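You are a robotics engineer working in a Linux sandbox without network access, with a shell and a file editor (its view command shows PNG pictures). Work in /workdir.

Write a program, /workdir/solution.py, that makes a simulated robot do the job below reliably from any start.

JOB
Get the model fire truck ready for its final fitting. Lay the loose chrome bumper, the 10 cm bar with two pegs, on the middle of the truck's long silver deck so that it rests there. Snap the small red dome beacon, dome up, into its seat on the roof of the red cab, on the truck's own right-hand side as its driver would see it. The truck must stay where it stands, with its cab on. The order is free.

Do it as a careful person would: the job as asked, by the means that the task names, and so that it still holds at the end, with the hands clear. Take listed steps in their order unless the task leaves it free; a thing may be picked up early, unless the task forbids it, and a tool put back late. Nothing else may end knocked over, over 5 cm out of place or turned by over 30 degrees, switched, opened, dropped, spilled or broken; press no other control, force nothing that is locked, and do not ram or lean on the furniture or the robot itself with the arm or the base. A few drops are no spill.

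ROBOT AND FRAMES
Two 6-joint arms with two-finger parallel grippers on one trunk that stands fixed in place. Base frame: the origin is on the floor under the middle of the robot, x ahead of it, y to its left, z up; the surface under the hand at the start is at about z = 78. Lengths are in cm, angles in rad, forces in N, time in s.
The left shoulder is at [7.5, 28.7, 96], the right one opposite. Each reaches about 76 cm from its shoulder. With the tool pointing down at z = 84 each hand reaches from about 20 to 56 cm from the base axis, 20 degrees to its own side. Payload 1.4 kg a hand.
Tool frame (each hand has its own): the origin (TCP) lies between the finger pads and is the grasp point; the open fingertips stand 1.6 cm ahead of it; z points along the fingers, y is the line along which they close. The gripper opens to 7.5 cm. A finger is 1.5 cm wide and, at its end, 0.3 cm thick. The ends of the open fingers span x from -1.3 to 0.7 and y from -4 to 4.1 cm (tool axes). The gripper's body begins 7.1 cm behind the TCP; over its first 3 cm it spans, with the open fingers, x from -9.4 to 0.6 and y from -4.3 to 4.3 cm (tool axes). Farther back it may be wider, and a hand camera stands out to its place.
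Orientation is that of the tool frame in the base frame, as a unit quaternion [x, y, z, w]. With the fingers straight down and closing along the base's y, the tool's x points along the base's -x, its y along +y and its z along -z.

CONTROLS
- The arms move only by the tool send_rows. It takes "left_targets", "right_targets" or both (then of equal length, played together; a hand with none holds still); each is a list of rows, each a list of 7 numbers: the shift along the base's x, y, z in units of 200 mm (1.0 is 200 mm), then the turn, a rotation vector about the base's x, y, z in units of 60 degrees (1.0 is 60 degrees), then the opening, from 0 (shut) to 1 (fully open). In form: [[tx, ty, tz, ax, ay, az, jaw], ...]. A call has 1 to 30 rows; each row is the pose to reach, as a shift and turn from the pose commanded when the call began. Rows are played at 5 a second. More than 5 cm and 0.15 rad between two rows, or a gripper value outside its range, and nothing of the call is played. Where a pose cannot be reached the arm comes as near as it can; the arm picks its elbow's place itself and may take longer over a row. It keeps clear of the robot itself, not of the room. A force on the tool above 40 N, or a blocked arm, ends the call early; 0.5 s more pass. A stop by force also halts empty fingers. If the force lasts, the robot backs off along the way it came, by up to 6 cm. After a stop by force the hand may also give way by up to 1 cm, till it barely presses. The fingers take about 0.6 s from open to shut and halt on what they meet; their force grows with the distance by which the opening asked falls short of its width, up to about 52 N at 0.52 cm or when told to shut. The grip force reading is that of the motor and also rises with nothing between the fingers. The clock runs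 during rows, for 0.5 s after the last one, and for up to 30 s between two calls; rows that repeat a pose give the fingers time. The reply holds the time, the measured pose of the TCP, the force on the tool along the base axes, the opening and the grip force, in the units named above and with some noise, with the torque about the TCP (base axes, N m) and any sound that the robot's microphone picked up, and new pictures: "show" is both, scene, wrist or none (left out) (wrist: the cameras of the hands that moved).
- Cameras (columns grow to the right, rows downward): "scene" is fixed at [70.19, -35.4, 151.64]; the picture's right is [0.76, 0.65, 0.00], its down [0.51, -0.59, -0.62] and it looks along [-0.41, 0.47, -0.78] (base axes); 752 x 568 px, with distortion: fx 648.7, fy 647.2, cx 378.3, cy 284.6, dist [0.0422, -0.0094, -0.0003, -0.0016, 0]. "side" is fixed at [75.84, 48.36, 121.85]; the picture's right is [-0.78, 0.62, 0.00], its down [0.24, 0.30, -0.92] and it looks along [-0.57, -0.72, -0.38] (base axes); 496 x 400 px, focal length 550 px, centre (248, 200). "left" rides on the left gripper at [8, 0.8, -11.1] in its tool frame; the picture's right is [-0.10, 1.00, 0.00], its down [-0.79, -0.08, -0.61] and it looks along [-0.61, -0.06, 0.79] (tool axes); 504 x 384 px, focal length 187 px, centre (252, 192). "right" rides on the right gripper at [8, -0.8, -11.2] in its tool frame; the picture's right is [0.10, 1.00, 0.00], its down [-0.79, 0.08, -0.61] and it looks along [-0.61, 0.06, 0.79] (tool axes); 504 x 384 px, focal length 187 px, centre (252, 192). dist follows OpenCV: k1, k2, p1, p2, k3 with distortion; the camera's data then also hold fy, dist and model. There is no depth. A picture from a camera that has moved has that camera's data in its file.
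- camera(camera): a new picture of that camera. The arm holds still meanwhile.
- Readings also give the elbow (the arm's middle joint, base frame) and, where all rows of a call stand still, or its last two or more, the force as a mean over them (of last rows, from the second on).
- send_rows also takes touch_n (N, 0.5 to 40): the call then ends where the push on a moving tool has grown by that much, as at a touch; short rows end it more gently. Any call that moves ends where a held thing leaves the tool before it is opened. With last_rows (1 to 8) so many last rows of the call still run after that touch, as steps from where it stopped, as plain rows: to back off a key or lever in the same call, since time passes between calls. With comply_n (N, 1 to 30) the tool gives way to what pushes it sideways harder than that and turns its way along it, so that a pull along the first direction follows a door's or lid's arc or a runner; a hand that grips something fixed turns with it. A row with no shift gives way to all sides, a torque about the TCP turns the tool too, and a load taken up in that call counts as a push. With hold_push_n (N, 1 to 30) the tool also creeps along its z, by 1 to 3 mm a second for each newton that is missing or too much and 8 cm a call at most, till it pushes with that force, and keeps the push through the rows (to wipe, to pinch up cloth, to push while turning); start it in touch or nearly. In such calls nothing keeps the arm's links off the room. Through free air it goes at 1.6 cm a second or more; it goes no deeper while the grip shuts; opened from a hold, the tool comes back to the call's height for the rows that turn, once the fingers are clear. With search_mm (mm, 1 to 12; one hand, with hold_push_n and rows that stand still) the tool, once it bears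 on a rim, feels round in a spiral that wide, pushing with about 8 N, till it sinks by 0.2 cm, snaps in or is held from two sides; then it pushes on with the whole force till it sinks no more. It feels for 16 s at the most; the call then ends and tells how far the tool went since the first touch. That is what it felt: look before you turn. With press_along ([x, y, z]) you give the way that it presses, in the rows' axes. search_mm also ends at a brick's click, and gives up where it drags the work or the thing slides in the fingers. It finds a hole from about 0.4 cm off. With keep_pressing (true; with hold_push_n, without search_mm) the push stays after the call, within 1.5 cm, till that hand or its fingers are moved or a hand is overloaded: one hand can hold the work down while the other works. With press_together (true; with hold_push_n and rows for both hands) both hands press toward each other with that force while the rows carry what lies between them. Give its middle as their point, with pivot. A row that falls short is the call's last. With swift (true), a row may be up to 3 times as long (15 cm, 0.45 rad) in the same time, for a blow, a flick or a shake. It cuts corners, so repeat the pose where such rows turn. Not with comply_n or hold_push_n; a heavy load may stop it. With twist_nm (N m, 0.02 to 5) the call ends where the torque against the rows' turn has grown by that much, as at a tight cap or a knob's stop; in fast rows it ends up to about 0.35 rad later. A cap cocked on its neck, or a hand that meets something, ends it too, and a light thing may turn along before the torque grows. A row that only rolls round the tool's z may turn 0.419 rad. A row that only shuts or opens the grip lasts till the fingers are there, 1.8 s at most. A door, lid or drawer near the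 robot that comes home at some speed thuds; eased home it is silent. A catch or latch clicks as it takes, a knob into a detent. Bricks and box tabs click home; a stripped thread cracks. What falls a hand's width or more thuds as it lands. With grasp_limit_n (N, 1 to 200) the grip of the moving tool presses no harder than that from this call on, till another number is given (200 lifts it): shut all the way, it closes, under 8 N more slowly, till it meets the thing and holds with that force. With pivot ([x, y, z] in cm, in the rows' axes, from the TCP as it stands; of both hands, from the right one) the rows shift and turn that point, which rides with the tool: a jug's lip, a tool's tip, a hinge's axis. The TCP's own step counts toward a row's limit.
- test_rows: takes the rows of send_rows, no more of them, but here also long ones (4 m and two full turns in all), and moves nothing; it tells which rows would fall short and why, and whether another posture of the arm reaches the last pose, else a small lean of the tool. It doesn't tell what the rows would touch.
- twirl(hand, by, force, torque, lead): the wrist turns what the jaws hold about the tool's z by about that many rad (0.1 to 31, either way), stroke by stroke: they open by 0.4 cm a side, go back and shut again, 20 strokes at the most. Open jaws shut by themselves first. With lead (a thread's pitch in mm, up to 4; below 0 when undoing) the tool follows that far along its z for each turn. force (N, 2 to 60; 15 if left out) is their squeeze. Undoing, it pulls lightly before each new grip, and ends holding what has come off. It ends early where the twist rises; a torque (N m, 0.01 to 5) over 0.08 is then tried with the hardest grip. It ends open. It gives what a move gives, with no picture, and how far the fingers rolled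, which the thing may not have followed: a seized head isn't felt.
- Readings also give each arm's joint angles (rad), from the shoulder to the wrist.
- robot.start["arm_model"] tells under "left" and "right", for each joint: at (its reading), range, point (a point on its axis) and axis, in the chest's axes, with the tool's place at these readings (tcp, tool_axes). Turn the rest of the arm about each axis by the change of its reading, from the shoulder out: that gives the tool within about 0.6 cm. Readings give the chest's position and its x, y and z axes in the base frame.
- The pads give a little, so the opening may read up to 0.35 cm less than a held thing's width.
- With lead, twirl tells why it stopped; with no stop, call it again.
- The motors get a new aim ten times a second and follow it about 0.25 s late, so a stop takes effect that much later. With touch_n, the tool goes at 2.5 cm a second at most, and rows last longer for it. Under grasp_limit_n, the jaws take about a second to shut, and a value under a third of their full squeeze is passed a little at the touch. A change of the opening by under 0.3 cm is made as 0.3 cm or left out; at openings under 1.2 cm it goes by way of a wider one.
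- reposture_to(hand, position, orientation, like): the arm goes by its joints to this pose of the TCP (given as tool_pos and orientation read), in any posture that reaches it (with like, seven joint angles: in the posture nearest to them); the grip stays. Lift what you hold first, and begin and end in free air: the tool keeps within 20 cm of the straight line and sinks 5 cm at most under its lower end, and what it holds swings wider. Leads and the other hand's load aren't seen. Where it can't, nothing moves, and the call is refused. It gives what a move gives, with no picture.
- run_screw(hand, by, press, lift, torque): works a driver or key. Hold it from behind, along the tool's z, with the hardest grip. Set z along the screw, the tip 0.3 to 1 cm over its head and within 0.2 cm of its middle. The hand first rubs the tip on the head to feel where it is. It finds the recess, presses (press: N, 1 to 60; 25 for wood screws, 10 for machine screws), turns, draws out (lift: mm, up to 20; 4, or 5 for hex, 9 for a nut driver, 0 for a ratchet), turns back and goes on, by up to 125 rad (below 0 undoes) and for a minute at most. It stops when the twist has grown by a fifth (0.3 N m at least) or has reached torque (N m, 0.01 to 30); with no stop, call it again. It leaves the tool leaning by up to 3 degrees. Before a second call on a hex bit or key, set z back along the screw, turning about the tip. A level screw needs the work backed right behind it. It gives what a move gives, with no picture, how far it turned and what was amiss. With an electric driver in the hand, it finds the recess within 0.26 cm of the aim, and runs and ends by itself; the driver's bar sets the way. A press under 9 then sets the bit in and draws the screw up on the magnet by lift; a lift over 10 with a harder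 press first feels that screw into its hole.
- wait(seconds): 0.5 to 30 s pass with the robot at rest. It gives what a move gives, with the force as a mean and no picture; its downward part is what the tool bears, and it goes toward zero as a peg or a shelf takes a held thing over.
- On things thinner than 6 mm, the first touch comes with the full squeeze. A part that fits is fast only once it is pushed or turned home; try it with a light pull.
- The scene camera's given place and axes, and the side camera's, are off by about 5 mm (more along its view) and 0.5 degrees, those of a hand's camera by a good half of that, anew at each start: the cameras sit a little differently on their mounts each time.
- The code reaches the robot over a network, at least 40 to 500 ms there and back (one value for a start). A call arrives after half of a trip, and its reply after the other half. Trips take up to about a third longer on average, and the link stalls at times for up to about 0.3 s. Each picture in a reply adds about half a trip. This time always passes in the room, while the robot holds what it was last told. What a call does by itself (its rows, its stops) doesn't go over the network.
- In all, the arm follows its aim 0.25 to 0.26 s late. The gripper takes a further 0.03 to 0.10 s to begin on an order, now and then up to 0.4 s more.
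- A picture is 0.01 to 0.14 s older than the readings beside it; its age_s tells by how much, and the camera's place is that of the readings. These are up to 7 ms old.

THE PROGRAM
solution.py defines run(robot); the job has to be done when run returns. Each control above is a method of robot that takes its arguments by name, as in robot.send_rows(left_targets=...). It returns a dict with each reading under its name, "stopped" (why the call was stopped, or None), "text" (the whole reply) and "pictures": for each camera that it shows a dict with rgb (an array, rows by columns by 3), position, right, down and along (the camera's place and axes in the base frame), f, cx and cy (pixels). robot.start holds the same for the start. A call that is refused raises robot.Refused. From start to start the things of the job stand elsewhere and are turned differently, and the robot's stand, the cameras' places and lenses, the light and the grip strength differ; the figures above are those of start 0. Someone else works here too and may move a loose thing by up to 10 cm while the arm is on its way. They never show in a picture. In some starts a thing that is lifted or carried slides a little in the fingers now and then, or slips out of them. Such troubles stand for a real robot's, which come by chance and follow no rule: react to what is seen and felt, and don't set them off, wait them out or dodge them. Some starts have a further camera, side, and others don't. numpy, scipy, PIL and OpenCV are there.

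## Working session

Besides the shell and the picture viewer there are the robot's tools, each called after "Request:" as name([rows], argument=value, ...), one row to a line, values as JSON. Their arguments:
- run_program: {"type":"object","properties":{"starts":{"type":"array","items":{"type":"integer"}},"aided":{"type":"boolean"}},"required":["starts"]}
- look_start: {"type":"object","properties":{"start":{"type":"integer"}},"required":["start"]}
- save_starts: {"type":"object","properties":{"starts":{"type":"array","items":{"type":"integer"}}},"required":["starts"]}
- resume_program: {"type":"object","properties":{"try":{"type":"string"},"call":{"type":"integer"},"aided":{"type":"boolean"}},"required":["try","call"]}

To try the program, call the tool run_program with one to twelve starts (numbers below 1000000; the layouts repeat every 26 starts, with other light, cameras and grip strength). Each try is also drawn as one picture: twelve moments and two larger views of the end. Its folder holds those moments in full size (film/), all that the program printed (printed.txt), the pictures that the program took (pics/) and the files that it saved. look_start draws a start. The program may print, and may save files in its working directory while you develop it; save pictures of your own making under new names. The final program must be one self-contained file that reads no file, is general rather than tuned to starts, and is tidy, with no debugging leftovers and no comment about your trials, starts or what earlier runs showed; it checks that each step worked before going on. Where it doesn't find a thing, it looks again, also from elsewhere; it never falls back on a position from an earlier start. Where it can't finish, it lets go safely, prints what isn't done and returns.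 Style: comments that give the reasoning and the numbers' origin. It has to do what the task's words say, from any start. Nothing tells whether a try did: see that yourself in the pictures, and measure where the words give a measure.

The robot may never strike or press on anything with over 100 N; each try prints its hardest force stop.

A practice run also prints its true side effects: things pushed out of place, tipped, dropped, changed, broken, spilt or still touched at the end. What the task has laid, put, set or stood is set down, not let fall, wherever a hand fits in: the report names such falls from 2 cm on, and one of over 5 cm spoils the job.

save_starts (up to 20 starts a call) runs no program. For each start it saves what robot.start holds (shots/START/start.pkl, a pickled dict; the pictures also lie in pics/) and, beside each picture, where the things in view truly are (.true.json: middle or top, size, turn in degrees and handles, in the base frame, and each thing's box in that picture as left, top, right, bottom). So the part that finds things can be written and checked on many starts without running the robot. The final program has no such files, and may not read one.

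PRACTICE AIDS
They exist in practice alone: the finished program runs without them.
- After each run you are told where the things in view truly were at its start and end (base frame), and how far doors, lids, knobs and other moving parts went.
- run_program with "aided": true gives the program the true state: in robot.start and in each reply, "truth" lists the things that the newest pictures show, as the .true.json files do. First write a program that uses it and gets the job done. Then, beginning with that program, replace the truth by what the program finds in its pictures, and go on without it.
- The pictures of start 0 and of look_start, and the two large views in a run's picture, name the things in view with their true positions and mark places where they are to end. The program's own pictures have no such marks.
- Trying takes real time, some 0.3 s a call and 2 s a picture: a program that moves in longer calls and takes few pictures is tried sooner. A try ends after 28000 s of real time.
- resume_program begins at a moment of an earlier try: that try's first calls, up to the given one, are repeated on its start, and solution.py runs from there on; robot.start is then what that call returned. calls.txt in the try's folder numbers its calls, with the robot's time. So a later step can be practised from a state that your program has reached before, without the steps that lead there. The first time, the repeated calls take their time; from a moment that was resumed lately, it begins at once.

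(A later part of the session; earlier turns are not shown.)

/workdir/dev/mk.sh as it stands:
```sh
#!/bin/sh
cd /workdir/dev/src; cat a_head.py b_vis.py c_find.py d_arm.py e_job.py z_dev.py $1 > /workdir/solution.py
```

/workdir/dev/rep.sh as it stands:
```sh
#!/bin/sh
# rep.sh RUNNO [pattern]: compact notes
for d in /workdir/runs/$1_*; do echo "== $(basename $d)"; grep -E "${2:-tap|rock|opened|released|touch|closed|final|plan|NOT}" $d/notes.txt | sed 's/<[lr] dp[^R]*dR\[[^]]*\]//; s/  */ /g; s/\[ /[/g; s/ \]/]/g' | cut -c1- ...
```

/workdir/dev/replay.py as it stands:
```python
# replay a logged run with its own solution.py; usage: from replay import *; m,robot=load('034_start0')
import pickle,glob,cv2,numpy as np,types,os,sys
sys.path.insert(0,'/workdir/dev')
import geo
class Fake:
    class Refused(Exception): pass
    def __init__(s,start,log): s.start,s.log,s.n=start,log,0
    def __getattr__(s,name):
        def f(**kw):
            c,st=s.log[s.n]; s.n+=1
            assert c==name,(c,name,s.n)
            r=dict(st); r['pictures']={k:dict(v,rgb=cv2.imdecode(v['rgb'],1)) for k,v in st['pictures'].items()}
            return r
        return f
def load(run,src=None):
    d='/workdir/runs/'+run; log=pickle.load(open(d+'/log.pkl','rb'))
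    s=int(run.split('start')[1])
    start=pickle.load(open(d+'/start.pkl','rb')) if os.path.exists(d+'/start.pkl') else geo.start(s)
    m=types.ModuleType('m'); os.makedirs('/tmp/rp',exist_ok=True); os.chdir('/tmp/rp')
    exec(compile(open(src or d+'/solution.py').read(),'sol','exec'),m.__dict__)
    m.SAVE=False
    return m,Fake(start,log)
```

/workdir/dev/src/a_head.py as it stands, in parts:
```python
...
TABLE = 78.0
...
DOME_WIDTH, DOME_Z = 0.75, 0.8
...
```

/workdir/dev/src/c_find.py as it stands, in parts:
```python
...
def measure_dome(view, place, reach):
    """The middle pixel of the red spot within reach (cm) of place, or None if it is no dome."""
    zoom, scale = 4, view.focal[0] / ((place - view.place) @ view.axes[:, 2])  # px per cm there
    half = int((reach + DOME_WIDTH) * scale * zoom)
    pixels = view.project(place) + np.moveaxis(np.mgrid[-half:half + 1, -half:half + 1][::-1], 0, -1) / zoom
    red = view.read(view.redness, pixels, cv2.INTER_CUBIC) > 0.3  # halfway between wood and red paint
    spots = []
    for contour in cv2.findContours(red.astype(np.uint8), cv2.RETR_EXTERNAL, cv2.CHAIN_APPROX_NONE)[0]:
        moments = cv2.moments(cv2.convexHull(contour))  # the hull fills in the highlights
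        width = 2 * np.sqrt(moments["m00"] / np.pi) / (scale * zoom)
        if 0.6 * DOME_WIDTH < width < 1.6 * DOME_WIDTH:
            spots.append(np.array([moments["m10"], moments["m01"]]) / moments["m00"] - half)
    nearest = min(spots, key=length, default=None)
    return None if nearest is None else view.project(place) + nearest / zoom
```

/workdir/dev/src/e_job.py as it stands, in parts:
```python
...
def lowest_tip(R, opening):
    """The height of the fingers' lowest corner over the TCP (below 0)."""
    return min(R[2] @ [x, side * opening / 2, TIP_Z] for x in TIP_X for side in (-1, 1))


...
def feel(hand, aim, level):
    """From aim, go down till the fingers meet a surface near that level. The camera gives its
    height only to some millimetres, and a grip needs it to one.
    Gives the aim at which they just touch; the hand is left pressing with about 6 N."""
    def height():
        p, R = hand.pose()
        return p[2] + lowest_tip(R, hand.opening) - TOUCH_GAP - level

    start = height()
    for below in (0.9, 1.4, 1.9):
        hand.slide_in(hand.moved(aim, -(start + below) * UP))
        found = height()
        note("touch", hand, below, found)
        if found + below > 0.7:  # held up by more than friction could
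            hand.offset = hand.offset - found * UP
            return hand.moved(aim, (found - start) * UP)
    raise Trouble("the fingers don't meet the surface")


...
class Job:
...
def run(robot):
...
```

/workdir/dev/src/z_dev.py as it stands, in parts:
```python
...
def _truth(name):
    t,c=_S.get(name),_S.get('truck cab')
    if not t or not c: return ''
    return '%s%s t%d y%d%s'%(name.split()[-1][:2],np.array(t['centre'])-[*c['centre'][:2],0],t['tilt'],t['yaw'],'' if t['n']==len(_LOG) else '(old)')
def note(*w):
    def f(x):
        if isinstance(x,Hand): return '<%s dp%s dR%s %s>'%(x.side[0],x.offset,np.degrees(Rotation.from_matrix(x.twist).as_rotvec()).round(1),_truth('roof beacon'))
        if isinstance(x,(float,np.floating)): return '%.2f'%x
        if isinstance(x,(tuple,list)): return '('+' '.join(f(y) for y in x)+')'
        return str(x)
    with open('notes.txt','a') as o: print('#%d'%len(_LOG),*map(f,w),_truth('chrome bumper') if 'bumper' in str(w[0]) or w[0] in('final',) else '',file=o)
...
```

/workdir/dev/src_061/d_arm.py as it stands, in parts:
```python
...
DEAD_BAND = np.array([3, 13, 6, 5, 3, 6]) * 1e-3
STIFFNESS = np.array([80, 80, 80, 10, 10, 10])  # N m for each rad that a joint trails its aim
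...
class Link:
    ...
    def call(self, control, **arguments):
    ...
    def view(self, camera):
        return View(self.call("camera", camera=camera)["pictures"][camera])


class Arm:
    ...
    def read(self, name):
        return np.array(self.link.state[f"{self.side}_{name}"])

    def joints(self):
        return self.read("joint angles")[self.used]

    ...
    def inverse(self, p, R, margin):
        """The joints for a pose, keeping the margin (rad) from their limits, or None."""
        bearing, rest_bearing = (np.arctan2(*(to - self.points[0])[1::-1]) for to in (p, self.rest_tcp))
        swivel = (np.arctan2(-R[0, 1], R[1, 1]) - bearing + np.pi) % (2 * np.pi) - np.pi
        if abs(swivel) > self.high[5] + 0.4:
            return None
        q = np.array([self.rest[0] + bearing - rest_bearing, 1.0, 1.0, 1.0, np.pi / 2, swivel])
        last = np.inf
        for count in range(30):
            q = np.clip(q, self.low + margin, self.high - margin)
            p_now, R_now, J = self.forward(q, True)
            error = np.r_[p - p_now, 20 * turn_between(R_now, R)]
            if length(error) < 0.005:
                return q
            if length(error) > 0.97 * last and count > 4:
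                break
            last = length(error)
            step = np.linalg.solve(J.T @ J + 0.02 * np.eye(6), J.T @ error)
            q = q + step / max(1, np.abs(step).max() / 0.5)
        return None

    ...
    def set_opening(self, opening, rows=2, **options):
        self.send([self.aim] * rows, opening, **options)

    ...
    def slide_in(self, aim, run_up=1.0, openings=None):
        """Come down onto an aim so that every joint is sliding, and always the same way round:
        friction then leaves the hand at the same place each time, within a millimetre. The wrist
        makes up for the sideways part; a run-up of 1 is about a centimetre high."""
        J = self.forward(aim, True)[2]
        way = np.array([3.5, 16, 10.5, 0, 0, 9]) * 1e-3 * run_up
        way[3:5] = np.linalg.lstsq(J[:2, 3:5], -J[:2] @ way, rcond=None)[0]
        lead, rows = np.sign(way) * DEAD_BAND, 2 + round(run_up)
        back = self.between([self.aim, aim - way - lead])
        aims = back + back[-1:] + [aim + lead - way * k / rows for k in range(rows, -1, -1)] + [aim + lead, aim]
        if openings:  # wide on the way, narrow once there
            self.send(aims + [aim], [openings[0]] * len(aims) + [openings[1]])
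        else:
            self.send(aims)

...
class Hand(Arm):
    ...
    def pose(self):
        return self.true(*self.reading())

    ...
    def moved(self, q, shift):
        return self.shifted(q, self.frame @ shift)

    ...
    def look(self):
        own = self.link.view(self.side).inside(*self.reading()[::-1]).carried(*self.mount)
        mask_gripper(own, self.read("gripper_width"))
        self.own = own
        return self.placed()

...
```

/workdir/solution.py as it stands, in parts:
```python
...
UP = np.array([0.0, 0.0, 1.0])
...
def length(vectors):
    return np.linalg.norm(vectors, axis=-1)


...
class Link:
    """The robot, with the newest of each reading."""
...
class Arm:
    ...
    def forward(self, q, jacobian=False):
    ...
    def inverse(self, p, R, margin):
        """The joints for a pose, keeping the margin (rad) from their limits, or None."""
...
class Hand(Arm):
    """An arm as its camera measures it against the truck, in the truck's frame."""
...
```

View /workdir/dev/m.png

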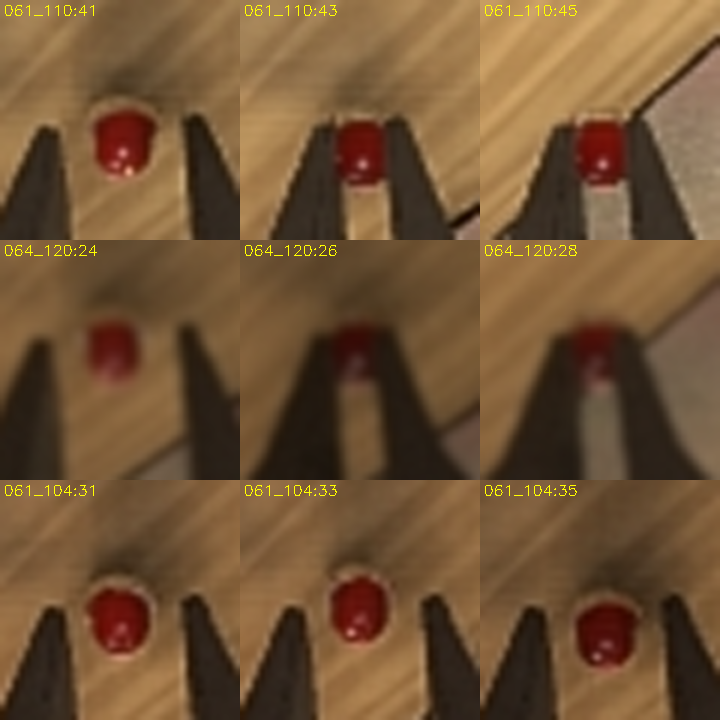

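```bash
cd /workdir/dev; cat > j3.py <<'E'
import pickle,sys,numpy as np
for a in sys.argv[1:]:
    r,n,side=a.split(':'); L=pickle.load(open('/workdir/runs/'+r.replace('_','_start')+'/log.pkl','rb'))
    for i in (int(n)-1,int(n)):
        s=L[i-1][1]; print(a,i,s['time_s'],s[side+'_tool_pos'],s[side+'_wrist_force'],s[side+'_joint angles'])
    print(s['text'][:300].split('\n')[0:2])
E
python3 j3.py 064_108:75:right 064_108:91:right 064_108:102:right 064_121:19:left; grep touch ../runs/064_start108/notes.txt ../runs/064_start121/notes.txt | sed 's/<\([lr]\).*>/\1/' | cut -d/ -f3-; grep -h touch ../runs/06[014]_*/notes.txt | sed 's/.*<\([lr]\).*>/\1/' | sort -k1,1 -k3,3n | awk '{printf "%s%s ", ($1!=p? "\n"$1" ":""),$3; p=$1}'
```

```text
064_108:75:right 74 119.4 [57.01, -19.03, 80.64] [-2.6, -1.1, -0.8] [0.215, 1.079, 0.0, 0.871, 0.939, 1.511, -0.253]
064_108:75:right 75 121.2 [56.93, -18.95, 79.44] [-2.1, -0.3, 1.2] [0.215, 1.1, 0.0, 0.878, 0.92, 1.508, -0.26]
['time_s: 121.2', 'left_tool_pos: [22.92, 38.76, 100.21]']
064_108:91:right 90 149.4 [57.16, -19.03, 80.5] [-2.7, -0.4, -1.1] [0.216, 1.093, 0.0, 0.85, 0.946, 1.529, -0.23]
064_108:91:right 91 151.0 [57.24, -19.0, 79.4] [-2.1, 0.3, 0.0] [0.216, 1.11, 0.0, 0.859, 0.922, 1.524, -0.237]
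['time_s: 151.0', 'left_tool_pos: [22.92, 38.74, 100.21]']
064_108:102:right 101 174.1 [57.12, -18.83, 79.18] [-3.5, -1.1, 3.5] [0.216, 1.115, 0.0, 0.855, 0.925, 1.51, -0.244]
064_108:102:right 102 176.5 [57.08, -18.83, 79.19] [-7.5, -1.4, 0.5] [0.218, 1.115, 0.0, 0.855, 0.927, 1.515, -0.241]
['time_s: 176.5', 'left_tool_pos: [22.92, 38.76, 100.21]']
064_121:19:left 18 38.8 [61.72, 11.7, 81.89] [-7.5, 2.3, -0.1] [0.265, 1.098, 0.0, 0.845, 0.705, 1.246, -0.569]
064_121:19:left 19 40.5 [61.84, 11.66, 80.02] [1.4, 0.4, 0.2] [0.264, 1.133, 0.0, 0.85, 0.67, 1.241, -0.579]
['time_s: 40.5', 'left_tool_pos: [61.84, 11.66, 80.02]']
064_start108/notes.txt:#9 touch r 0.90 0.14 
064_start108/notes.txt:#17 touch l 0.90 0.43 
064_start108/notes.txt:#101 touch r 0.90 0.36 
064_start108/notes.txt:#109 touch r 0.90 0.80 
064_start121/notes.txt:#9 touch r 0.90 0.04 
064_start121/notes.txt:#29 touch r 0.90 0.03 
064_start121/notes.txt:#37 touch l 0.90 0.08 
064_start121/notes.txt:#229 touch r 0.90 0.14 
064_start121/notes.txt:#237 touch r 0.90 0.36 

l -0.34 -0.26 -0.17 -0.15 -0.12 -0.04 0.01 0.03 0.06 0.08 0.08 0.10 0.14 0.16 0.20 0.20 0.22 0.23 0.23 0.38 0.43 0.43 0.44 0.48 0.62 0.68 0.81 
r -0.81 -0.80 -0.61 -0.61 -0.50 -0.48 -0.47 -0.18 -0.15 -0.15 -0.15 -0.13 -0.13 -0.12 -0.09 -0.08 -0.07 -0.05 -0.04 -0.04 -0.04 -0.03 -0.02 -0.01 -0.01 -0.00 0.00 0.01 0.01 0.02 0.03 0.03 0.03 0.03 0.03 0.04 0.04 0.04 0.04 0.05 0.06 0.06 0.07 0.07 0.07 0.08 0.08 0.09 0.10 0.10 0.13 0.13 0.14 0.14 0.16 0.16 0.16 0.16 0.16 0.18 0.18 0.19 0.20 0.21 0.21 0.21 0.21 0.22 0.28 0.36 0.36 0.39 0.39 0.41 0.41 0.41 0.78 0.80 1.04 
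```

```bash
cd /workdir/dev; cat > k1.py <<'E'
from replay import *
import time
m,robot=load('064_start110','/workdir/solution.py')
h=m.Hand(m.Link(robot),'right'); print(h.low,h.high)
rng=np.random.default_rng(0); P=[]
while len(P)<1500:
    q=rng.uniform(h.low+0.07,h.high-0.07); q[0]=rng.uniform(-.5,.9)
    p,R=h.forward(q)
    if 79<p[2]<100 and p[0]>30 and R[2,2]<-0.65 and q[2]<1.8 and abs(q[4]-np.pi/2)<0.7: P.append((p,R,q))
for mg in (0,0.06):
    t=time.time(); r=[h.inverse(p,R,mg) for p,R,q in P]
    print(mg,sum(x is None for x in r),sum(x is not None and np.abs(x-q).max()>0.02 for x,(p,R,q) in zip(r,P)),time.time()-t)
    print([q.round(2).tolist() for x,(p,R,q) in zip(r,P) if x is None][:4])
E
python3 k1.py
```

```text
[-2.58 -1.54  0.3  -1.54  0.03 -2.06] [3.02 2.06 3.05 1.54 3.11 2.06]
0 431 0 2.591806411743164
[[0.59, 0.66, 1.22, 0.64, 1.53, 1.99], [0.55, 1.13, 0.8, 0.55, 1.15, 1.65], [0.1, 0.78, 1.09, 0.75, 1.38, 1.92], [-0.07, 0.82, 1.48, 0.13, 1.33, 1.47]]
0.06 396 0 2.1502726078033447
[[0.59, 0.66, 1.22, 0.64, 1.53, 1.99], [0.55, 1.13, 0.8, 0.55, 1.15, 1.65], [0.1, 0.78, 1.09, 0.75, 1.38, 1.92], [-0.07, 0.82, 1.48, 0.13, 1.33, 1.47]]
```

```bash
cd /workdir/dev; python3 - <<'E'
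p='/workdir/dev/src/d_arm.py'; s=open(p).read()
s=s.replace('''        q = np.array([self.rest[0] + bearing - rest_bearing, 1.0, 1.0, 1.0, np.pi / 2, swivel])
''','''        first, last = np.sign(self.axes[[0, 5]] @ UP)  # the two arms are mirror images
        q = np.array([self.rest[0] + first * (bearing - rest_bearing), 1.0, 1.0, 1.0, np.pi / 2, last * swivel])
''').replace('''        last = np.inf
        for count in range(30):''','''        before = np.inf
        for count in range(30):''').replace("if length(error) > 0.97 * last and count > 4:","if length(error) > 0.97 * before and count > 4:").replace("            last = length(error)\n","            before = length(error)\n")
s=s.replace("lead, rows = np.sign(way) * DEAD_BAND, 2 + round(run_up)","lead, rows = np.sign(way) * DEAD_BAND, round(3 * run_up)")
open(p,'w').write(s)
p='/workdir/dev/src/e_job.py'; s=open(p).read()
s=s.replace("hand.slide_in(hand.moved(aim, -(start + below) * UP))","hand.slide_in(hand.moved(aim, -(start + below) * UP), max(1, start + below))")
open(p,'w').write(s)
p='/workdir/dev/src/c_find.py'; s=open(p).read()
s=s.replace('''    red = view.read(view.redness, pixels, cv2.INTER_CUBIC) > 0.3  # halfway between wood and red paint
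''','''    redness = view.read(view.redness, pixels, cv2.INTER_CUBIC)
    ground, paint = np.percentile(redness, (40, 99))
    red = redness > max((ground + paint) / 2, ground + 0.08)
''')
open(p,'w').write(s)
E
./mk.sh; python3 k1.py; sed -i "s/'right')/'left')/" k1.py; python3 k1.py
cat > d1.py <<'E'
# collect measure_dome calls and compare with the present code
from replay import *
import io,contextlib
from multiprocessing import Pool
new,_=load('034_start0','/workdir/solution.py')
def one(run):
    m,robot=load(run); out=[]; _f=m.measure_dome
    def f(view,place,reach):
        r=_f(view,place,reach); out.append((robot.n,reach,r,new.measure_dome(view,place,reach))); return r
    m.measure_dome=f
    def stop(*a): raise KeyboardInterrupt
    m.Job.find_hole=stop; m.Job.lay_bumper=stop
    with contextlib.redirect_stdout(io.StringIO()):
        try: m.run(robot)
        except (Exception,KeyboardInterrupt) as e: pass
    d=lambda k:np.mean([b-a for n,r,a,b in out if r==k and a is not None and b is not None] or [[9,9]],0).round(2)
    return run,len(out),d(1.0),d(0.6),[(n,a is None,b is None) for n,r,a,b in out if a is None or b is None]
runs=[os.path.basename(d) for r in sys.argv[1:] for d in sorted(glob.glob('/workdir/runs/%s_*'%r))]
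for r in Pool(2).map(one,runs): print(*r)
E
python3 d1.py 064
```

```text
[-2.58 -1.54  0.3  -1.54  0.03 -2.06] [3.02 2.06 3.05 1.54 3.11 2.06]
0 1 0 1.5995228290557861
[[0.38, 0.79, 1.7, 1.28, 2.18, -1.99]]
0.06 1 0 1.0582106113433838
[[0.38, 0.79, 1.7, 1.28, 2.18, -1.99]]
[-2.58 -1.54  0.3  -1.54  0.03 -2.06] [3.02 2.06 3.05 1.54 3.11 2.06]
0 1 0 2.2693796157836914
[[0.38, 0.79, 1.7, 1.28, 2.18, -1.99]]
0.06 1 0 1.855970859527588
[[0.38, 0.79, 1.7, 1.28, 2.18, -1.99]]
064_start106 13 [-0.01  0.08] [-0.03 -0.01] []
064_start108 15 [0.   0.02] [ 0.02 -0.03] []
064_start110 30 [-0.    0.02] [0.1  0.38] []
064_start114 14 [-0.    0.06] [0.08 0.43] []
064_start116 16 [0.01 0.08] [0.13 0.25] []
064_start117 7 [-0.02  0.08] [-0.08 -0.36] []
064_start118 10 [0.   0.06] [0.01 0.01] []
064_start119 11 [-0.03  0.06] [-0.02  0.04] []
064_start120 6 [-0.02  0.24] [9. 9.] [(28, True, False)]
064_start121 9 [-0.02  0.03] [0.02 0.15] []
```

```bash
cd /workdir/dev; cat > y6.py <<'E'
class Done(Exception): pass
_hi=home_in
def home_in(hand,aim,measure,tolerance,tries,openings=None):
    if openings is None: return _hi(hand,aim,measure,tolerance,tries)
    last=0
    for dz in (0,-.1,-.2,0,.1,.2,.3,0,.1):
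        aim=hand.moved(aim,(dz-last)*UP); last=dz
        aim,ok=_hi(hand,aim,lambda:measure()+dz*UP,tolerance,tries,openings)
        p=hand.pose()[0]; z=p[2]+lowest_tip(hand.pose()[1],DOME_WIDTH)-TABLE; t0=_truth('roof beacon')
        hand.set_opening(0,1,grasp_limit_n=3); w=hand.read('gripper_width'); f=hand.read('grasp_force'); hand.look(); t1=_truth('roof beacon'); d=hand.pose()[0]-p
        if dz==.1 and last==.1 and _S.get('k',0)==1:
            hand.set_opening(0,1,grasp_limit_n=200); hand.look()
            note('EXP full',z,w,hand.read('gripper_width'),d,hand.pose()[0]-p,t0,t1,_truth('roof beacon')); break
        if dz==.1: _S['k']=1
        hand.set_opening(1.6,1); hand.look()
        note('EXP',z,w,f,d,t0,t1,_truth('roof beacon'))
    raise Done
_run3=run
def run(robot):
    try: _run3(robot)
    except Done: pass
Job.hold_truck=lambda *a:None
E
./mk.sh ../y6.py
```

```text
(no output)
```

Request:
run_program(starts=[110,120,121,106], aided=true)

```text
start 110: the program ran to its end; ended at 559 s after 296 calls; force stops 0; side effects: none; picture: runs/065_start110/film.png
truly, at the start (base frame, cm): chrome bumper middle [58.6, -26.6, 79.3], turned -3.0 degrees; truck deck top [45.2, -8.8, 83.8], turned -90.0 degrees; truck cab middle [45.0, 9.8, 83.8], turned -90.0 degrees; front left wheel middle [40.8, 7.5, 80.1], turned to -0.0 degrees (shut 0.0, open 360.0); boom rest middle [45.0, 2.3, 85.1], turned -90.0 degrees; model fire truck middle [44.9, -7.9, 82.1], turned -90.0 degrees; front right wheel middle [49.2, 7.5, 80.1], turned to -0.0 degrees (shut 0.0, open 360.0); rear left wheel middle [41.5, -20.4, 80.1], turned to -0.0 degrees (shut 0.0, open 360.0); roof beacon middle [57.0, 7.0, 78.6], turned -90.0 degrees;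 rear right wheel middle [48.4, -20.4, 80.1], turned to -0.0 degrees (shut 0.0, open 360.0)
truly, at the end (base frame, cm): chrome bumper middle [45.3, -9.4, 85.0], turned 1.0 degrees; truck deck top [44.1, -8.4, 83.8], turned -94.0 degrees; truck cab middle [45.1, 9.9, 83.8], turned -94.0 degrees; rear left wheel middle [39.7, -19.8, 80.1], turned to 3.8 degrees (shut 0.0, open 360.0); rear right wheel middle [46.5, -20.2, 80.1], turned to 3.7 degrees (shut 0.0, open 360.0); boom rest middle [44.2, 2.7, 85.1], turned -94.0 degrees; model fire truck middle [43.9, -7.5, 82.1], turned -94.0 degrees; front right wheel middle [49.2, 7.6, 80.1], turned to -5.3 degrees (shut 0.0, open 360.0)
truly, parts that move: front left wheel turns from 0 (shut) to 360 (open) degrees: -0 at the start, -0 to -0 on the way, -0 at the end; front right wheel turns from 0 (shut) to 360 (open) degrees: -0 at the start, -6 to 0.2 on the way, -5.3 at the end; rear left wheel turns from 0 (shut) to 360 (open) degrees: -0 at the start, -0 to 3.8 on the way, 3.8 at the end; rear right wheel turns from 0 (shut) to 360 (open) degrees: -0 at the start, -0 to 5.3 on the way, 3.7 at the end; magnifier head turns from -15 (shut) to 60 (open) degrees: -0 at the start, -0 to -0 on the way, -0 at the end; boom turns from 0 (shut) to 45 (open) degrees: 0 at the start, 0 to 0 on the way, 0 at the end
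seat_beacon: the beacon is not where it was
seat_beacon: the beacon is not where it was
seat_beacon: the beacon is not where it was
seat_beacon: the beacon is not where it was
seat_beacon: the beacon is not where it was
Not done: the beacon is not in its seat

start 120: the program ran to its end; ended at 220 s after 161 calls; force stops 0; side effects: none; picture: runs/065_start120/film.png
truly, at the start (base frame, cm): chrome bumper middle [57.0, -20.8, 79.4], turned -149.0 degrees; truck deck top [45.2, -8.8, 83.8], turned -90.0 degrees; truck cab middle [45.0, 9.8, 83.8], turned -90.0 degrees; front left wheel middle [40.8, 7.5, 80.1], turned to -0.0 degrees (shut 0.0, open 360.0); boom rest middle [45.0, 2.3, 85.1], turned -90.0 degrees; front right wheel middle [49.2, 7.5, 80.1], turned to -0.0 degrees (shut 0.0, open 360.0); model fire truck middle [44.9, -7.9, 82.1], turned -90.0 degrees; roof beacon middle [57.0, 7.0, 78.6], turned -90.0 degrees; rear left wheel middle [41.5, -20.4, 80.1], turned to -0.0 degrees (shut 0.0, open 360.0); rear right wheel middle [48.4, -20.4, 80.1], turned to -0.0 degrees (shut 0.0, open 360.0); wax tin middle [65.5, -48.0, 78.7], turned -90.0 degrees
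truly, at the end (base frame, cm): chrome bumper middle [57.0, -20.8, 79.4], turned -149.0 degrees; truck deck top [45.2, -8.8, 83.8], turned -90.0 degrees; truck cab middle [45.0, 9.8, 83.8], turned -90.0 degrees; roof beacon middle [56.6, 7.6, 78.4], turned -149.0 degrees; front right wheel middle [49.2, 7.5, 80.1], turned to -0.0 degrees (shut 0.0, open 360.0); boom rest middle [45.0, 2.3, 85.1], turned -90.0 degrees; model fire truck middle [44.9, -7.9, 82.1], turned -90.0 degrees; mirror head middle [85.2, 13.0, 78.5], turned -90.0 degrees; rear right wheel middle [48.4, -20.4, 80.1], turned to -0.0 degrees (shut 0.0, open 360.0); ladder bracket middle [86.0, 2.6, 78.5], turned 129.0 degrees; mirror stay middle [87.0, 14.6, 78.5], turned -90.0 degrees; mirror head middle [87.4, 15.8, 78.5], turned -90.0 degrees; rear left wheel middle [41.5, -20.4, 80.1], turned to -0.0 degrees (shut 0.0, open 360.0); paper towel middle [93.3, 4.6, 78.3], its own corners [[82.6, 17.6, 78.3], [83.6, -9.1, 78.7], [104.0, -9.0, 78.3], [103.1, 18.5, 78.3]], 100% lying open; tub lid middle [89.8, 25.5, 78.6], turned -90.0 degrees; paper towel middle [95.3, 5.6, 78.4], its own corners [[85.8, 19.3, 78.4], [84.3, -7.7, 78.4], [104.7, -8.6, 78.4], [106.0, 19.7, 78.3]], 100% lying open
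truly, parts that move: front left wheel turns from 0 (shut) to 360 (open) degrees: -0 at the start, -0 to -0 on the way, -0 at the end; front right wheel turns from 0 (shut) to 360 (open) degrees: -0 at the start, -0 to -0 on the way, -0 at the end; rear left wheel turns from 0 (shut) to 360 (open) degrees: -0 at the start, -0 to -0 on the way, -0 at the end; rear right wheel turns from 0 (shut) to 360 (open) degrees: -0 at the start, -0 to -0 on the way, -0 at the end; magnifier head turns from -15 (shut) to 60 (open) degrees: -0 at the start, -0 to -0 on the way, -0 at the end

start 121: the program ran to its end; ended at 227 s after 160 calls; force stops 0; side effects: none; picture: runs/065_start121/film.png
truly, at the start (base frame, cm): chrome bumper middle [62.8, -12.3, 79.2], turned 173.0 degrees; truck deck top [50.2, -3.8, 83.8], turned -90.0 degrees; truck cab middle [50.0, 14.8, 83.8], turned -90.0 degrees; rear left wheel middle [46.5, -15.4, 80.1], turned to -0.0 degrees (shut 0.0, open 360.0); front left wheel middle [45.8, 12.5, 80.1], turned to -0.0 degrees (shut 0.0, open 360.0); boom rest middle [50.0, 7.3, 85.1], turned -90.0 degrees; model fire truck middle [49.9, -2.9, 82.1], turned -90.0 degrees; rear right wheel middle [53.4, -15.4, 80.1], turned to -0.0 degrees (shut 0.0, open 360.0); front right wheel middle [54.2, 12.5, 80.1], turned to -0.0 degrees (shut 0.0, open 360.0); roof beacon middle [62.0, 12.0, 78.6], turned -90.0 degrees
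truly, at the end (base frame, cm): chrome bumper middle [62.8, -12.3, 79.2], turned 173.0 degrees; truck deck top [50.2, -3.8, 83.8], turned -90.0 degrees; truck cab middle [50.0, 14.8, 83.8], turned -90.0 degrees; roof beacon middle [64.3, 9.5, 78.4], turned -172.0 degrees; front right wheel middle [54.2, 12.5, 80.1], turned to -0.0 degrees (shut 0.0, open 360.0); boom rest middle [50.0, 7.3, 85.1], turned -90.0 degrees; model fire truck middle [49.9, -2.9, 82.1], turned -90.0 degrees; mirror stay middle [88.7, 20.0, 78.4], turned -90.0 degrees; ladder bracket middle [91.0, 7.6, 78.5], turned 129.0 degrees; mirror head middle [90.2, 18.0, 78.5], turned -90.0 degrees; rear right wheel middle [53.4, -15.4, 80.1], turned to -0.0 degrees (shut 0.0, open 360.0); mirror strut middle [91.3, 18.0, 78.5], turned -90.0 degrees; mirror stay middle [92.0, 19.6, 78.5], turned -90.0 degrees; mirror head middle [92.4, 20.8, 78.5], turned -90.0 degrees; rear left wheel middle [46.5, -15.4, 80.1], turned to -0.0 degrees (shut 0.0, open 360.0); paper towel middle [98.3, 9.6, 78.3], its own corners [[87.6, 22.6, 78.3], [88.6, -4.1, 78.7], [109.0, -4.0, 78.3], [108.1, 23.5, 78.3]], 100% lying open
truly, parts that move: rear left wheel turns from 0 (shut) to 360 (open) degrees: -0 at the start, -0 to -0 on the way, -0 at the end; front left wheel turns from 0 (shut) to 360 (open) degrees: -0 at the start, -0 to -0 on the way, -0 at the end; rear right wheel turns from 0 (shut) to 360 (open) degrees: -0 at the start, -0 to -0 on the way, -0 at the end; front right wheel turns from 0 (shut) to 360 (open) degrees: -0 at the start, -0 to -0 on the way, -0 at the end

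start 106: the program ran to its end; ended at 218 s after 99 calls; force stops 0; side effects: none; picture: runs/065_start106/film.png
truly, at the start (base frame, cm): chrome bumper middle [52.1, -7.6, 79.4], turned 147.0 degrees; truck deck top [40.2, -8.8, 83.8], turned -90.0 degrees; truck cab middle [40.0, 9.8, 83.8], turned -90.0 degrees; boom rest middle [40.0, 2.3, 85.1], turned -90.0 degrees; front left wheel middle [35.8, 7.5, 80.1], turned to -0.0 degrees (shut 0.0, open 360.0); model fire truck middle [39.9, -7.9, 82.1], turned -90.0 degrees; front right wheel middle [44.2, 7.5, 80.1], turned to -0.0 degrees (shut 0.0, open 360.0); rear left wheel middle [36.5, -20.4, 80.1], turned to -0.0 degrees (shut 0.0, open 360.0); roof beacon middle [52.0, 7.0, 78.6], turned -90.0 degrees; rear right wheel middle [43.4, -20.4, 80.1], turned to -0.0 degrees (shut 0.0, open 360.0); wax tin middle [60.5, -48.0, 78.7], turned -90.0 degrees; dusting brush middle [55.7, -68.4, 78.5], turned -89.0 degrees; cement brush middle [59.5, -66.1, 78.3], turned -92.0 degrees
truly, at the end (base frame, cm): chrome bumper middle [40.4, -9.0, 85.0], turned 179.0 degrees; truck deck top [40.2, -9.0, 83.8], turned -90.0 degrees; truck cab middle [40.0, 9.6, 83.8], turned -90.0 degrees; rear left wheel middle [36.5, -20.6, 80.1], turned to 5.6 degrees (shut 0.0, open 360.0); rear right wheel middle [43.4, -20.6, 80.1], turned to 5.6 degrees (shut 0.0, open 360.0); front right wheel middle [44.2, 7.3, 80.1], turned to 5.6 degrees (shut 0.0, open 360.0); boom rest middle [40.0, 2.1, 85.1], turned -90.0 degrees; model fire truck middle [39.9, -8.1, 82.1], turned -90.0 degrees; wax tin middle [60.5, -48.0, 78.7], turned -90.0 degrees
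truly, parts that move: front left wheel turns from 0 (shut) to 360 (open) degrees: -0 at the start, -0 to -0 on the way, -0 at the end; front right wheel turns from 0 (shut) to 360 (open) degrees: -0 at the start, -0 to 5.6 on the way, 5.6 at the end; rear left wheel turns from 0 (shut) to 360 (open) degrees: -0 at the start, -0 to 5.6 on the way, 5.6 at the end; rear right wheel turns from 0 (shut) to 360 (open) degrees: -0 at the start, -0 to 5.6 on the way, 5.6 at the end; clothes peg leg turns from 0 (shut) to 14 (open) degrees: -0 at the start, -0 to -0 on the way, -0 at the end
seat_beacon: the beacon is not where it was
seat_beacon: the beacon is not where it was
seat_beacon: the beacon is not where it was
seat_beacon: the beacon is not where it was
seat_beacon: the beacon is not where it was
Not done: the beacon is not in its seat
```

```bash
cd /workdir/dev; ./rep.sh 065 "EXP|TROUBLE" | sed 's/be\[/[/g; s/EXP //'
```

```text
== 065_start106
#36 0.62 0.63 35.9 [-0.02 0.01 0.03] [12. -2.8 78.6] t0 y-90 [11.9 -2.7 78.7] t12 y-93 [10.3 -1. 78.5] t116 y-144 
#38 TROUBLE seat_beacon the beacon is not where it was [10.2 -1. 78.5] t104 y-137> bu[12.1 -17.4 79.4] t3 y147 
#45 TROUBLE seat_beacon the beacon is not where it was [10.2 -1. 78.5] t104 y-137> bu[12.1 -17.4 79.4] t3 y147 
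#52 TROUBLE seat_beacon the beacon is not where it was [10.2 -1. 78.5] t104 y-137> bu[12.1 -17.4 79.4] t3 y147 
#59 TROUBLE seat_beacon the beacon is not where it was [10.2 -1. 78.5] t104 y-137> bu[12.1 -17.4 79.4] t3 y147 
#66 TROUBLE seat_beacon the beacon is not where it was [10.2 -1. 78.5] t104 y-137> bu[12.1 -17.4 79.4] t3 y147 
== 065_start110
#46 0.58 0.63 29.3 [0.15 -0.12 0.17] [12. -2.8 78.6] t0 y-90 [12.1 -2.8 78.6] t5 y-90 [12.7 -5.1 78.5] t83 y149 
#86 0.57 0.02 0.1 [0.14 -0.05 0.27] [12.4 -4.4 78.4] t100 y-30 [12.4 -4.5 78.4] t100 y-30 [12.4 -4.5 78.4] t100 y-30 
#120 0.37 0.0 32.9 [0.17 -0.05 0.24] [12.4 -4.5 78.4] t100 y-30 [12.6 -4.5 78.4] t100 y-139 [12.6 -4.5 78.4] t100 y-139 
#148 0.66 0.0 38.8 [0.03 -0.04 0.05] [12.6 -4.5 78.4] t100 y-139 [12.6 -4.5 78.4] t100 y-137 [12.6 -4.5 78.4] t100 y-137 
#172 0.70 0.0 23.4 [0.01 -0. 0.02] [12.6 -4.5 78.4] t100 y-137 [12.6 -4.5 78.4] t100 y-137 [12.6 -4.5 78.4] t100 y-137 
#236 0.87 0.0 11.9 [0.11 0.11 -0.14] [12.6 -4.5 78.4] t100 y-137 [8.5 -7.7 78.5] t124 y123 [8. -6.6 78.5] t103 y-110 
#238 TROUBLE seat_beacon the beacon is not where it was [8. -6.6 78.5] t103 y-110> bu[13.6 -36.4 79.3] t2 y-3 
#245 TROUBLE seat_beacon the beacon is not where it was [8. -6.6 78.5] t103 y-110> bu[13.6 -36.4 79.3] t2 y-3 
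#252 TROUBLE seat_beacon the beacon is not where it was [8. -6.6 78.5] t103 y-110> bu[13.6 -36.4 79.3] t2 y-3 
#259 TROUBLE seat_beacon the beacon is not where it was [8. -6.6 78.5] t103 y-110> bu[13.6 -36.4 79.3] t2 y-3 
#266 TROUBLE seat_beacon the beacon is not where it was [8. -6.6 78.5] t103 y-110> bu[13.6 -36.4 79.3] t2 y-3 
== 065_start120
#29 0.56 0.62 33.3 [0.01 0.02 0.01] [12. -2.8 78.6] t0 y-90 [12. -2.8 78.6] t7 y-92 [11.5 -2.1 78.5] t108 y-160 
#77 0.51 0.0 36.3 [-0.01 -0.02 0.01] [11.5 -2.2 78.4] t100 y-148 [11.5 -2.2 78.4] t100 y-148 [11.5 -2.2 78.4] t100 y-148 
#85 0.34 0.0 8.6 [-0.01 0.07 0.29] [11.5 -2.2 78.4] t100 y-148 [11.6 -2.2 78.4] t100 y-149 [11.6 -2.2 78.4] t100 y-149 
#109 0.57 0.0 44.6 [0.01 0. 0.04] [11.6 -2.2 78.4] t100 y-149 [11.6 -2.2 78.4] t100 y-149 [11.6 -2.2 78.4] t100 y-149 
#115 0.68 0.0 5.1 [0. 0. 0.01] [11.6 -2.2 78.4] t100 y-149 [11.6 -2.2 78.4] t100 y-149 [11.6 -2.2 78.4] t100 y-149 
#133 0.82 0.0 19.2 [0. -0.01 0.01] [11.6 -2.2 78.4] t100 y-149 [11.6 -2.2 78.4] t100 y-149 [11.6 -2.2 78.4] t100 y-149 
#139 0.95 0.0 9.8 [0.03 -0.01 0.02] [11.6 -2.2 78.4] t100 y-149 [11.6 -2.2 78.4] t100 y-149 [11.6 -2.2 78.4] t100 y-149 
#151 0.61 0.0 6.4 [-0. 0.01 -0.01] [11.6 -2.2 78.4] t100 y-149 [11.6 -2.2 78.4] t100 y-149 [11.6 -2.2 78.4] t100 y-149 
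#161 full 0.73 0.0 0.0 [-0.02 -0. -0.05] [-0.02 -0. -0.05] [11.6 -2.2 78.4] t100 y-149 [11.6 -2.2 78.4] t100 y-149 [11.6 -2.2 78.4] t100 y-1
== 065_start121
#34 0.61 0.62 43.9 [0.02 0. 0.02] [12. -2.8 78.6] t0 y-90 [12.1 -2.8 78.6] t7 y-89 [11.8 -2.8 78.5] t36 y-84 
#50 0.49 0.0 28.8 [-0.01 -0.04 0.01] [11.8 -2.8 78.5] t36 y-84 [13.5 -4.7 78.6] t142 y161 [13.8 -5.1 78.5] t97 y-145 
#68 0.39 0.0 42.0 [0.01 -0.01 0.03] [13.7 -5.1 78.5] t104 y-153 [14.4 -5.3 78.5] t102 y-178 [14.4 -5.3 78.5] t104 y-180 
#106 0.57 0.0 45.9 [0.03 -0.02 0.11] [14.4 -5.3 78.5] t104 y-180 [14.3 -5.3 78.4] t100 y-172 [14.3 -5.3 78.4] t100 y-172 
#118 0.68 0.0 12.0 [-0. 0.06 -0.11] [14.3 -5.3 78.4] t100 y-172 [14.3 -5.3 78.4] t100 y-172 [14.3 -5.3 78.4] t100 y-172 
#134 0.76 0.03 0.0 [-0. 0.02 0.] [14.3 -5.3 78.4] t100 y-172 [14.3 -5.3 78.4] t100 y-172 [14.3 -5.3 78.4] t100 y-172 
#140 0.94 0.0 29.7 [0. -0.02 0.] [14.3 -5.3 78.4] t100 y-172 [14.3 -5.3 78.4] t100 y-172 [14.3 -5.3 78.4] t100 y-172 
#146 0.56 0.0 10.7 [0.02 0.05 0.01] [14.3 -5.3 78.4] t100 y-172 [14.3 -5.3 78.4] t100 y-172 [14.3 -5.3 78.4] t100 y-172 
#160 full 0.68 0.0 0.0 [0. -0.03 0.02] [0. -0.03 0.01] [14.3 -5.3 78.4] t100 y-172 [14.3 -5.3 78.4] t100 y-172 [14.3 -5.3 78.4] t100 y-172 
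```

```bash
cd /workdir/dev; cat > y7.py <<'E'
class Done(Exception): pass
_hi=home_in
def home_in(hand,aim,measure,tolerance,tries,openings=None):
    if openings is None: return _hi(hand,aim,measure,tolerance,tries)
    aim=hand.moved(aim,1.3*UP); rng=np.random.default_rng(0); L=hand.link
    def est():
        L.call('wait',seconds=0.5); q=hand.joints(); J=hand.forward(q,True)[2]
        tau=J[:3].T@hand.read('wrist_force')/100+J[3:].T@hand.read('moment')/20
        return q-tau/STIFFNESS,hand.pose()[0]
    Z=[0]*6; o=1.6/7.5
    modes={'plain':lambda:L.call('send_rows',left_targets=[Z+[0]]),
     'same':lambda:L.call('send_rows',left_targets=[Z+[o]]),
     'tiny':lambda:L.call('send_rows',left_targets=[[0,0,1e-4,0,0,0,0]]),
     'second':lambda:L.call('send_rows',left_targets=[Z+[o],Z+[0]]),
     'touch':lambda:L.call('send_rows',left_targets=[Z+[0]],touch_n=40),
     'comply':lambda:L.call('send_rows',left_targets=[Z+[0]],comply_n=30),
     'swift':lambda:L.call('send_rows',left_targets=[Z+[0]],swift=True),
     'twist':lambda:L.call('send_rows',left_targets=[Z+[0]],twist_nm=5)}
    res={k:[] for k in modes}
    for rep in range(8):
        for k,f in modes.items():
            hand.slide_in(hand.moved(aim,rng.normal(size=3)*0.05),openings=(2.6,1.6))
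            a,p=est(); f(); b,p2=est()
            res[k].append('%d/%.2f'%((b-a)[2]*1e3,(p2-p)[2]))
    for k in modes: note('EXP',k,*res[k])
    raise Done
_run3=run
def run(robot):
    try: _run3(robot)
    except Done: pass
Job.hold_truck=lambda *a:None
SAVE=False
E
./mk.sh ../y7.py; sed 's/<[lr] dp[^R]*dR\[[^]]*\]//; s/  */ /g; s/\[ /[/g; s/ \]/]/g' ../runs/065_start110/notes.txt | cut -c1-170 | tail -19
```

```text
#273 sight bumper 0.72 [8.32 -27.57 77.2] ([8.36 -27.57 77.44] 5.07) bu[9.1 -28.9 79.2] t0 y-69
#273 plan right (25.63 (90 (-0.15 0 0) 2.80 0) 0 4 0) 
#275 sight bumper 0.41 [9.55 -27.39 77.2] ([9.51 -27.51 77.52] 5.08) bu[9.1 -28.9 79.2] t0 y-69
#277 track bumper ([9.45 -27.53 78.22] -1.22) bu[9.1 -28.9 79.2] t0 y-69
#277 home_in [-0.2 -0.08 -0.05] 
#279 track bumper ([9.43 -27.59 78.26] -1.21) bu[9.1 -28.9 79.2] t1 y-69
#279 home_in [0.17 -0.03 0.31] 
#280 touch be[8. -6.6 78.5] t103 y-110> 0.90 1.31 
#282 track bumper None bu[9.2 -28.9 79.2] t5 y-69
#282 home_in [0.02 -0.15 -0.] 
#283 closed bumper 1.38 [0.12 -0. 1.83] bu[9.3 -28.8 79.2] t1 y-68
#285 lifted bumper 1.38 bu[9.3 -28.8 82.3] t2 y-68
#286 carried 1.38 
#287 home_in [0.12 -0.17 -0.18] 
#288 touch be[7.9 -6.7 78.5] t103 y-110> 0.90 0.29 
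#290 down bumper 1.38 bu[0.1 -19.2 85.] t2 y2
#293 sight bumper 0.68 [-0.2 -18.6 83.4] ([-0.14 -18.56 83.27] 0.03) bu[0.2 -19.3 85.] t0 y1
#293 final ([-0.14 -18.56 83.27] 0.03) bu[0.2 -19.3 85.] t0 y1
#296 cpu 24.66 
```

Request:
run_program(starts=[110])

```text
start 110: the program ran to its end; ended at 463 s after 280 calls; force stops 0; side effects: none; picture: runs/066_start110/film.png
truly, at the start (base frame, cm): chrome bumper middle [58.6, -26.6, 79.3], turned -3.0 degrees; truck deck top [45.2, -8.8, 83.8], turned -90.0 degrees; truck cab middle [45.0, 9.8, 83.8], turned -90.0 degrees; front left wheel middle [40.8, 7.5, 80.1], turned to -0.0 degrees (shut 0.0, open 360.0); boom rest middle [45.0, 2.3, 85.1], turned -90.0 degrees; model fire truck middle [44.9, -7.9, 82.1], turned -90.0 degrees; front right wheel middle [49.2, 7.5, 80.1], turned to -0.0 degrees (shut 0.0, open 360.0); rear left wheel middle [41.5, -20.4, 80.1], turned to -0.0 degrees (shut 0.0, open 360.0); roof beacon middle [57.0, 7.0, 78.6], turned -90.0 degrees; rear right wheel middle [48.4, -20.4, 80.1], turned to -0.0 degrees (shut 0.0, open 360.0)
truly, at the end (base frame, cm): chrome bumper middle [58.6, -26.6, 79.3], turned -3.0 degrees; truck deck top [45.2, -8.8, 83.8], turned -90.0 degrees; truck cab middle [45.0, 9.8, 83.8], turned -90.0 degrees; roof beacon middle [57.0, 7.0, 78.6], turned -90.0 degrees; front right wheel middle [49.2, 7.5, 80.1], turned to -0.0 degrees (shut 0.0, open 360.0); model fire truck middle [44.9, -7.9, 82.1], turned -90.0 degrees; mirror stay middle [83.7, 15.0, 78.4], turned -90.0 degrees; rear right wheel middle [48.4, -20.4, 80.1], turned to -0.0 degrees (shut 0.0, open 360.0); mirror head middle [85.2, 13.0, 78.5], turned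 -90.0 degrees; ladder bracket middle [86.0, 2.6, 78.5], turned 129.0 degrees; ladder bracket middle [86.3, -1.1, 78.5], turned -98.0 degrees; mirror stay middle [87.0, 14.6, 78.5], turned -90.0 degrees; rear left wheel middle [41.5, -20.4, 80.1], turned to -0.0 degrees (shut 0.0, open 360.0); ladder bracket middle [86.4, -3.4, 78.5], turned 63.0 degrees; mirror head middle [87.4, 15.8, 78.5], turned -90.0 degrees; paper towel middle [93.3, 4.6, 78.3], its own corners [[82.6, 17.6, 78.3], [83.6, -9.1, 78.7], [104.0, -9.0, 78.3], [103.1, 18.5, 78.3]], 100% lying open
truly, parts that move: front left wheel turns from 0 (shut) to 360 (open) degrees: -0 at the start, -0 to -0 on the way, -0 at the end; front right wheel turns from 0 (shut) to 360 (open) degrees: -0 at the start, -0 to -0 on the way, -0 at the end; rear left wheel turns from 0 (shut) to 360 (open) degrees: -0 at the start, -0 to -0 on the way, -0 at the end; rear right wheel turns from 0 (shut) to 360 (open) degrees: -0 at the start, -0 to -0 on the way, -0 at the end; magnifier head turns from -15 (shut) to 60 (open) degrees: -0 at the start, -0 to -0 on the way, -0 at the end
```

```bash
cd /workdir/dev; ./rep.sh 066 "EXP|TROUBLE"
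```

```text
== 066_start110
#280 EXP plain 10/0.02 -1/0.01 0/0.00 -4/0.00 -16/0.16 -53/0.26 39/-0.17 -7/-0.01 
#280 EXP same 2/0.00 0/0.01 -2/0.00 0/0.00 -1/0.01 2/0.01 0/0.00 6/0.00 
#280 EXP tiny -28/0.28 33/-0.08 17/0.01 -24/0.31 17/0.00 7/0.00 -29/0.01 -1/0.00 
#280 EXP second 20/-0.03 -6/-0.01 28/0.02 5/0.00 19/-0.30 -3/0.04 2/-0.01 -5/0.00 
#280 EXP touch -9/-0.30 41/-0.29 14/0.01 -17/-0.02 13/0.01 17/-0.38 38/-0.08 12/0.01 
#280 EXP comply -7/-0.01 -13/-0.01 -26/-0.03 7/-0.13 23/0.02 7/-0.17 11/-0.05 -37/0.25 
#280 EXP swift 10/0.00 -27/-0.05 11/0.02 0/-0.39 11/0.00 6/-0.04 -7/0.04 -3/0.00 
#280 EXP twist -11/0.50 -3/0.00 -4/0.00 14/0.01 18/0.02 17/-0.12 -16/-0.02 1/0.00 
```

```bash
cd /workdir/dev; cat > j4.py <<'E'
import glob,re,sys,numpy as np,pickle
np.set_printoptions(precision=2,suppress=True,linewidth=200)
def arr(s): return np.array([float(x) for x in s.split()])
for run in sys.argv[1:]:
  for d in sorted(glob.glob('/workdir/runs/%s_*'%run)):
    T=open(d+'/notes.txt').read()
    taps=re.findall(r'tap (\d+) \[([^]]*)\] (\S+) \[([^]]*)\].*be\[([^]]*)\] t(\d+)',T)[:16]
    if len(taps)<6: continue
    L=np.array([arr(t[3]) for t in taps]); t=np.array([float(t[5]) for t in taps])
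    g=np.moveaxis(np.mgrid[-25:25:.5,-25:25:.5],0,-1).reshape(-1,2)
    c=((np.linalg.norm(g[:,None]+L,axis=-1)-t)**2).mean(1); b=g[c.argmin()]
    al=np.array([np.cos(np.radians(-29)),np.sin(np.radians(-29))]); ac=np.array([-al[1],al[0]])
    print(d[-12:],'forward tilt %.0f side %.0f rms %.1f'%(b@ac,b@al,c.min()**.5),re.search(r'closed <.*be(.*)',T).group(1))
print([t for t in pickle.load(open(d+'/log.pkl','rb'))[20][1]['truth'] if 'beacon' in t['name']])
E
python3 j4.py 052 053 061 064
```

```text
/053_start17 forward tilt -1 side 3 rms 0.4 [12.  -3.  78.6] t3 y-90> 0.72 [0.   0.01 0.  ] 
s/053_start7 forward tilt -5 side -1 rms 0.6 [12.1 -3.  78.6] t4 y-93> 0.6 [0.05 0.01 0.07] 
061_start106 forward tilt -6 side -5 rms 1.1 [12.  -2.5 78.7] t13 y-95> 0.76 [ 0.09 -0.02 -0.24] 
061_start108 forward tilt -1 side 1 rms 0.6 [12.2 -2.9 78.8] t2 y-90> 0.6 [0.25 0.01 0.3 ] 
061_start110 forward tilt -13 side -1 rms 0.7 [12.1 -2.9 78.7] t11 y-73> 0.63 [0.04 0.01 0.04] 
061_start112 forward tilt -8 side -1 rms 0.5 [12.  -2.7 78.6] t7 y-91> 0.65 [ 0.   -0.03  0.01] 
061_start114 forward tilt -4 side -0 rms 0.4 [12.1 -2.8 78.7] t3 y-91> 0.59 [0.13 0.01 0.17] 
064_start110 forward tilt 17 side -6 rms 0.6 [12.2 -3.2 78.6] t20 y-101> 0.58 [ 0.09 -0.05  0.17] 
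064_start116 forward tilt -4 side 1 rms 0.6 [12.  -2.6 78.6] t2 y-90> 0.6 [0.02 0.03 0.  ] 
064_start117 forward tilt -6 side 0 rms 0.6 [12.  -2.8 78.6] t5 y-91> 0.6 [-0.    0.01  0.  ] 
064_start121 forward tilt -6 side 2 rms 0.7 [12.1 -3.2 78.6] t10 y-67> 0.62 [-0.01  0.01  0.01] 
[{'name': 'roof beacon', 'centre': [62.0, 12.0, 78.6], 'size': [0.9, 0.9, 1.2], 'yaw': -90.0, 'tilt': 0, 'foot_top_z': [78.0, 79.2]}]
```

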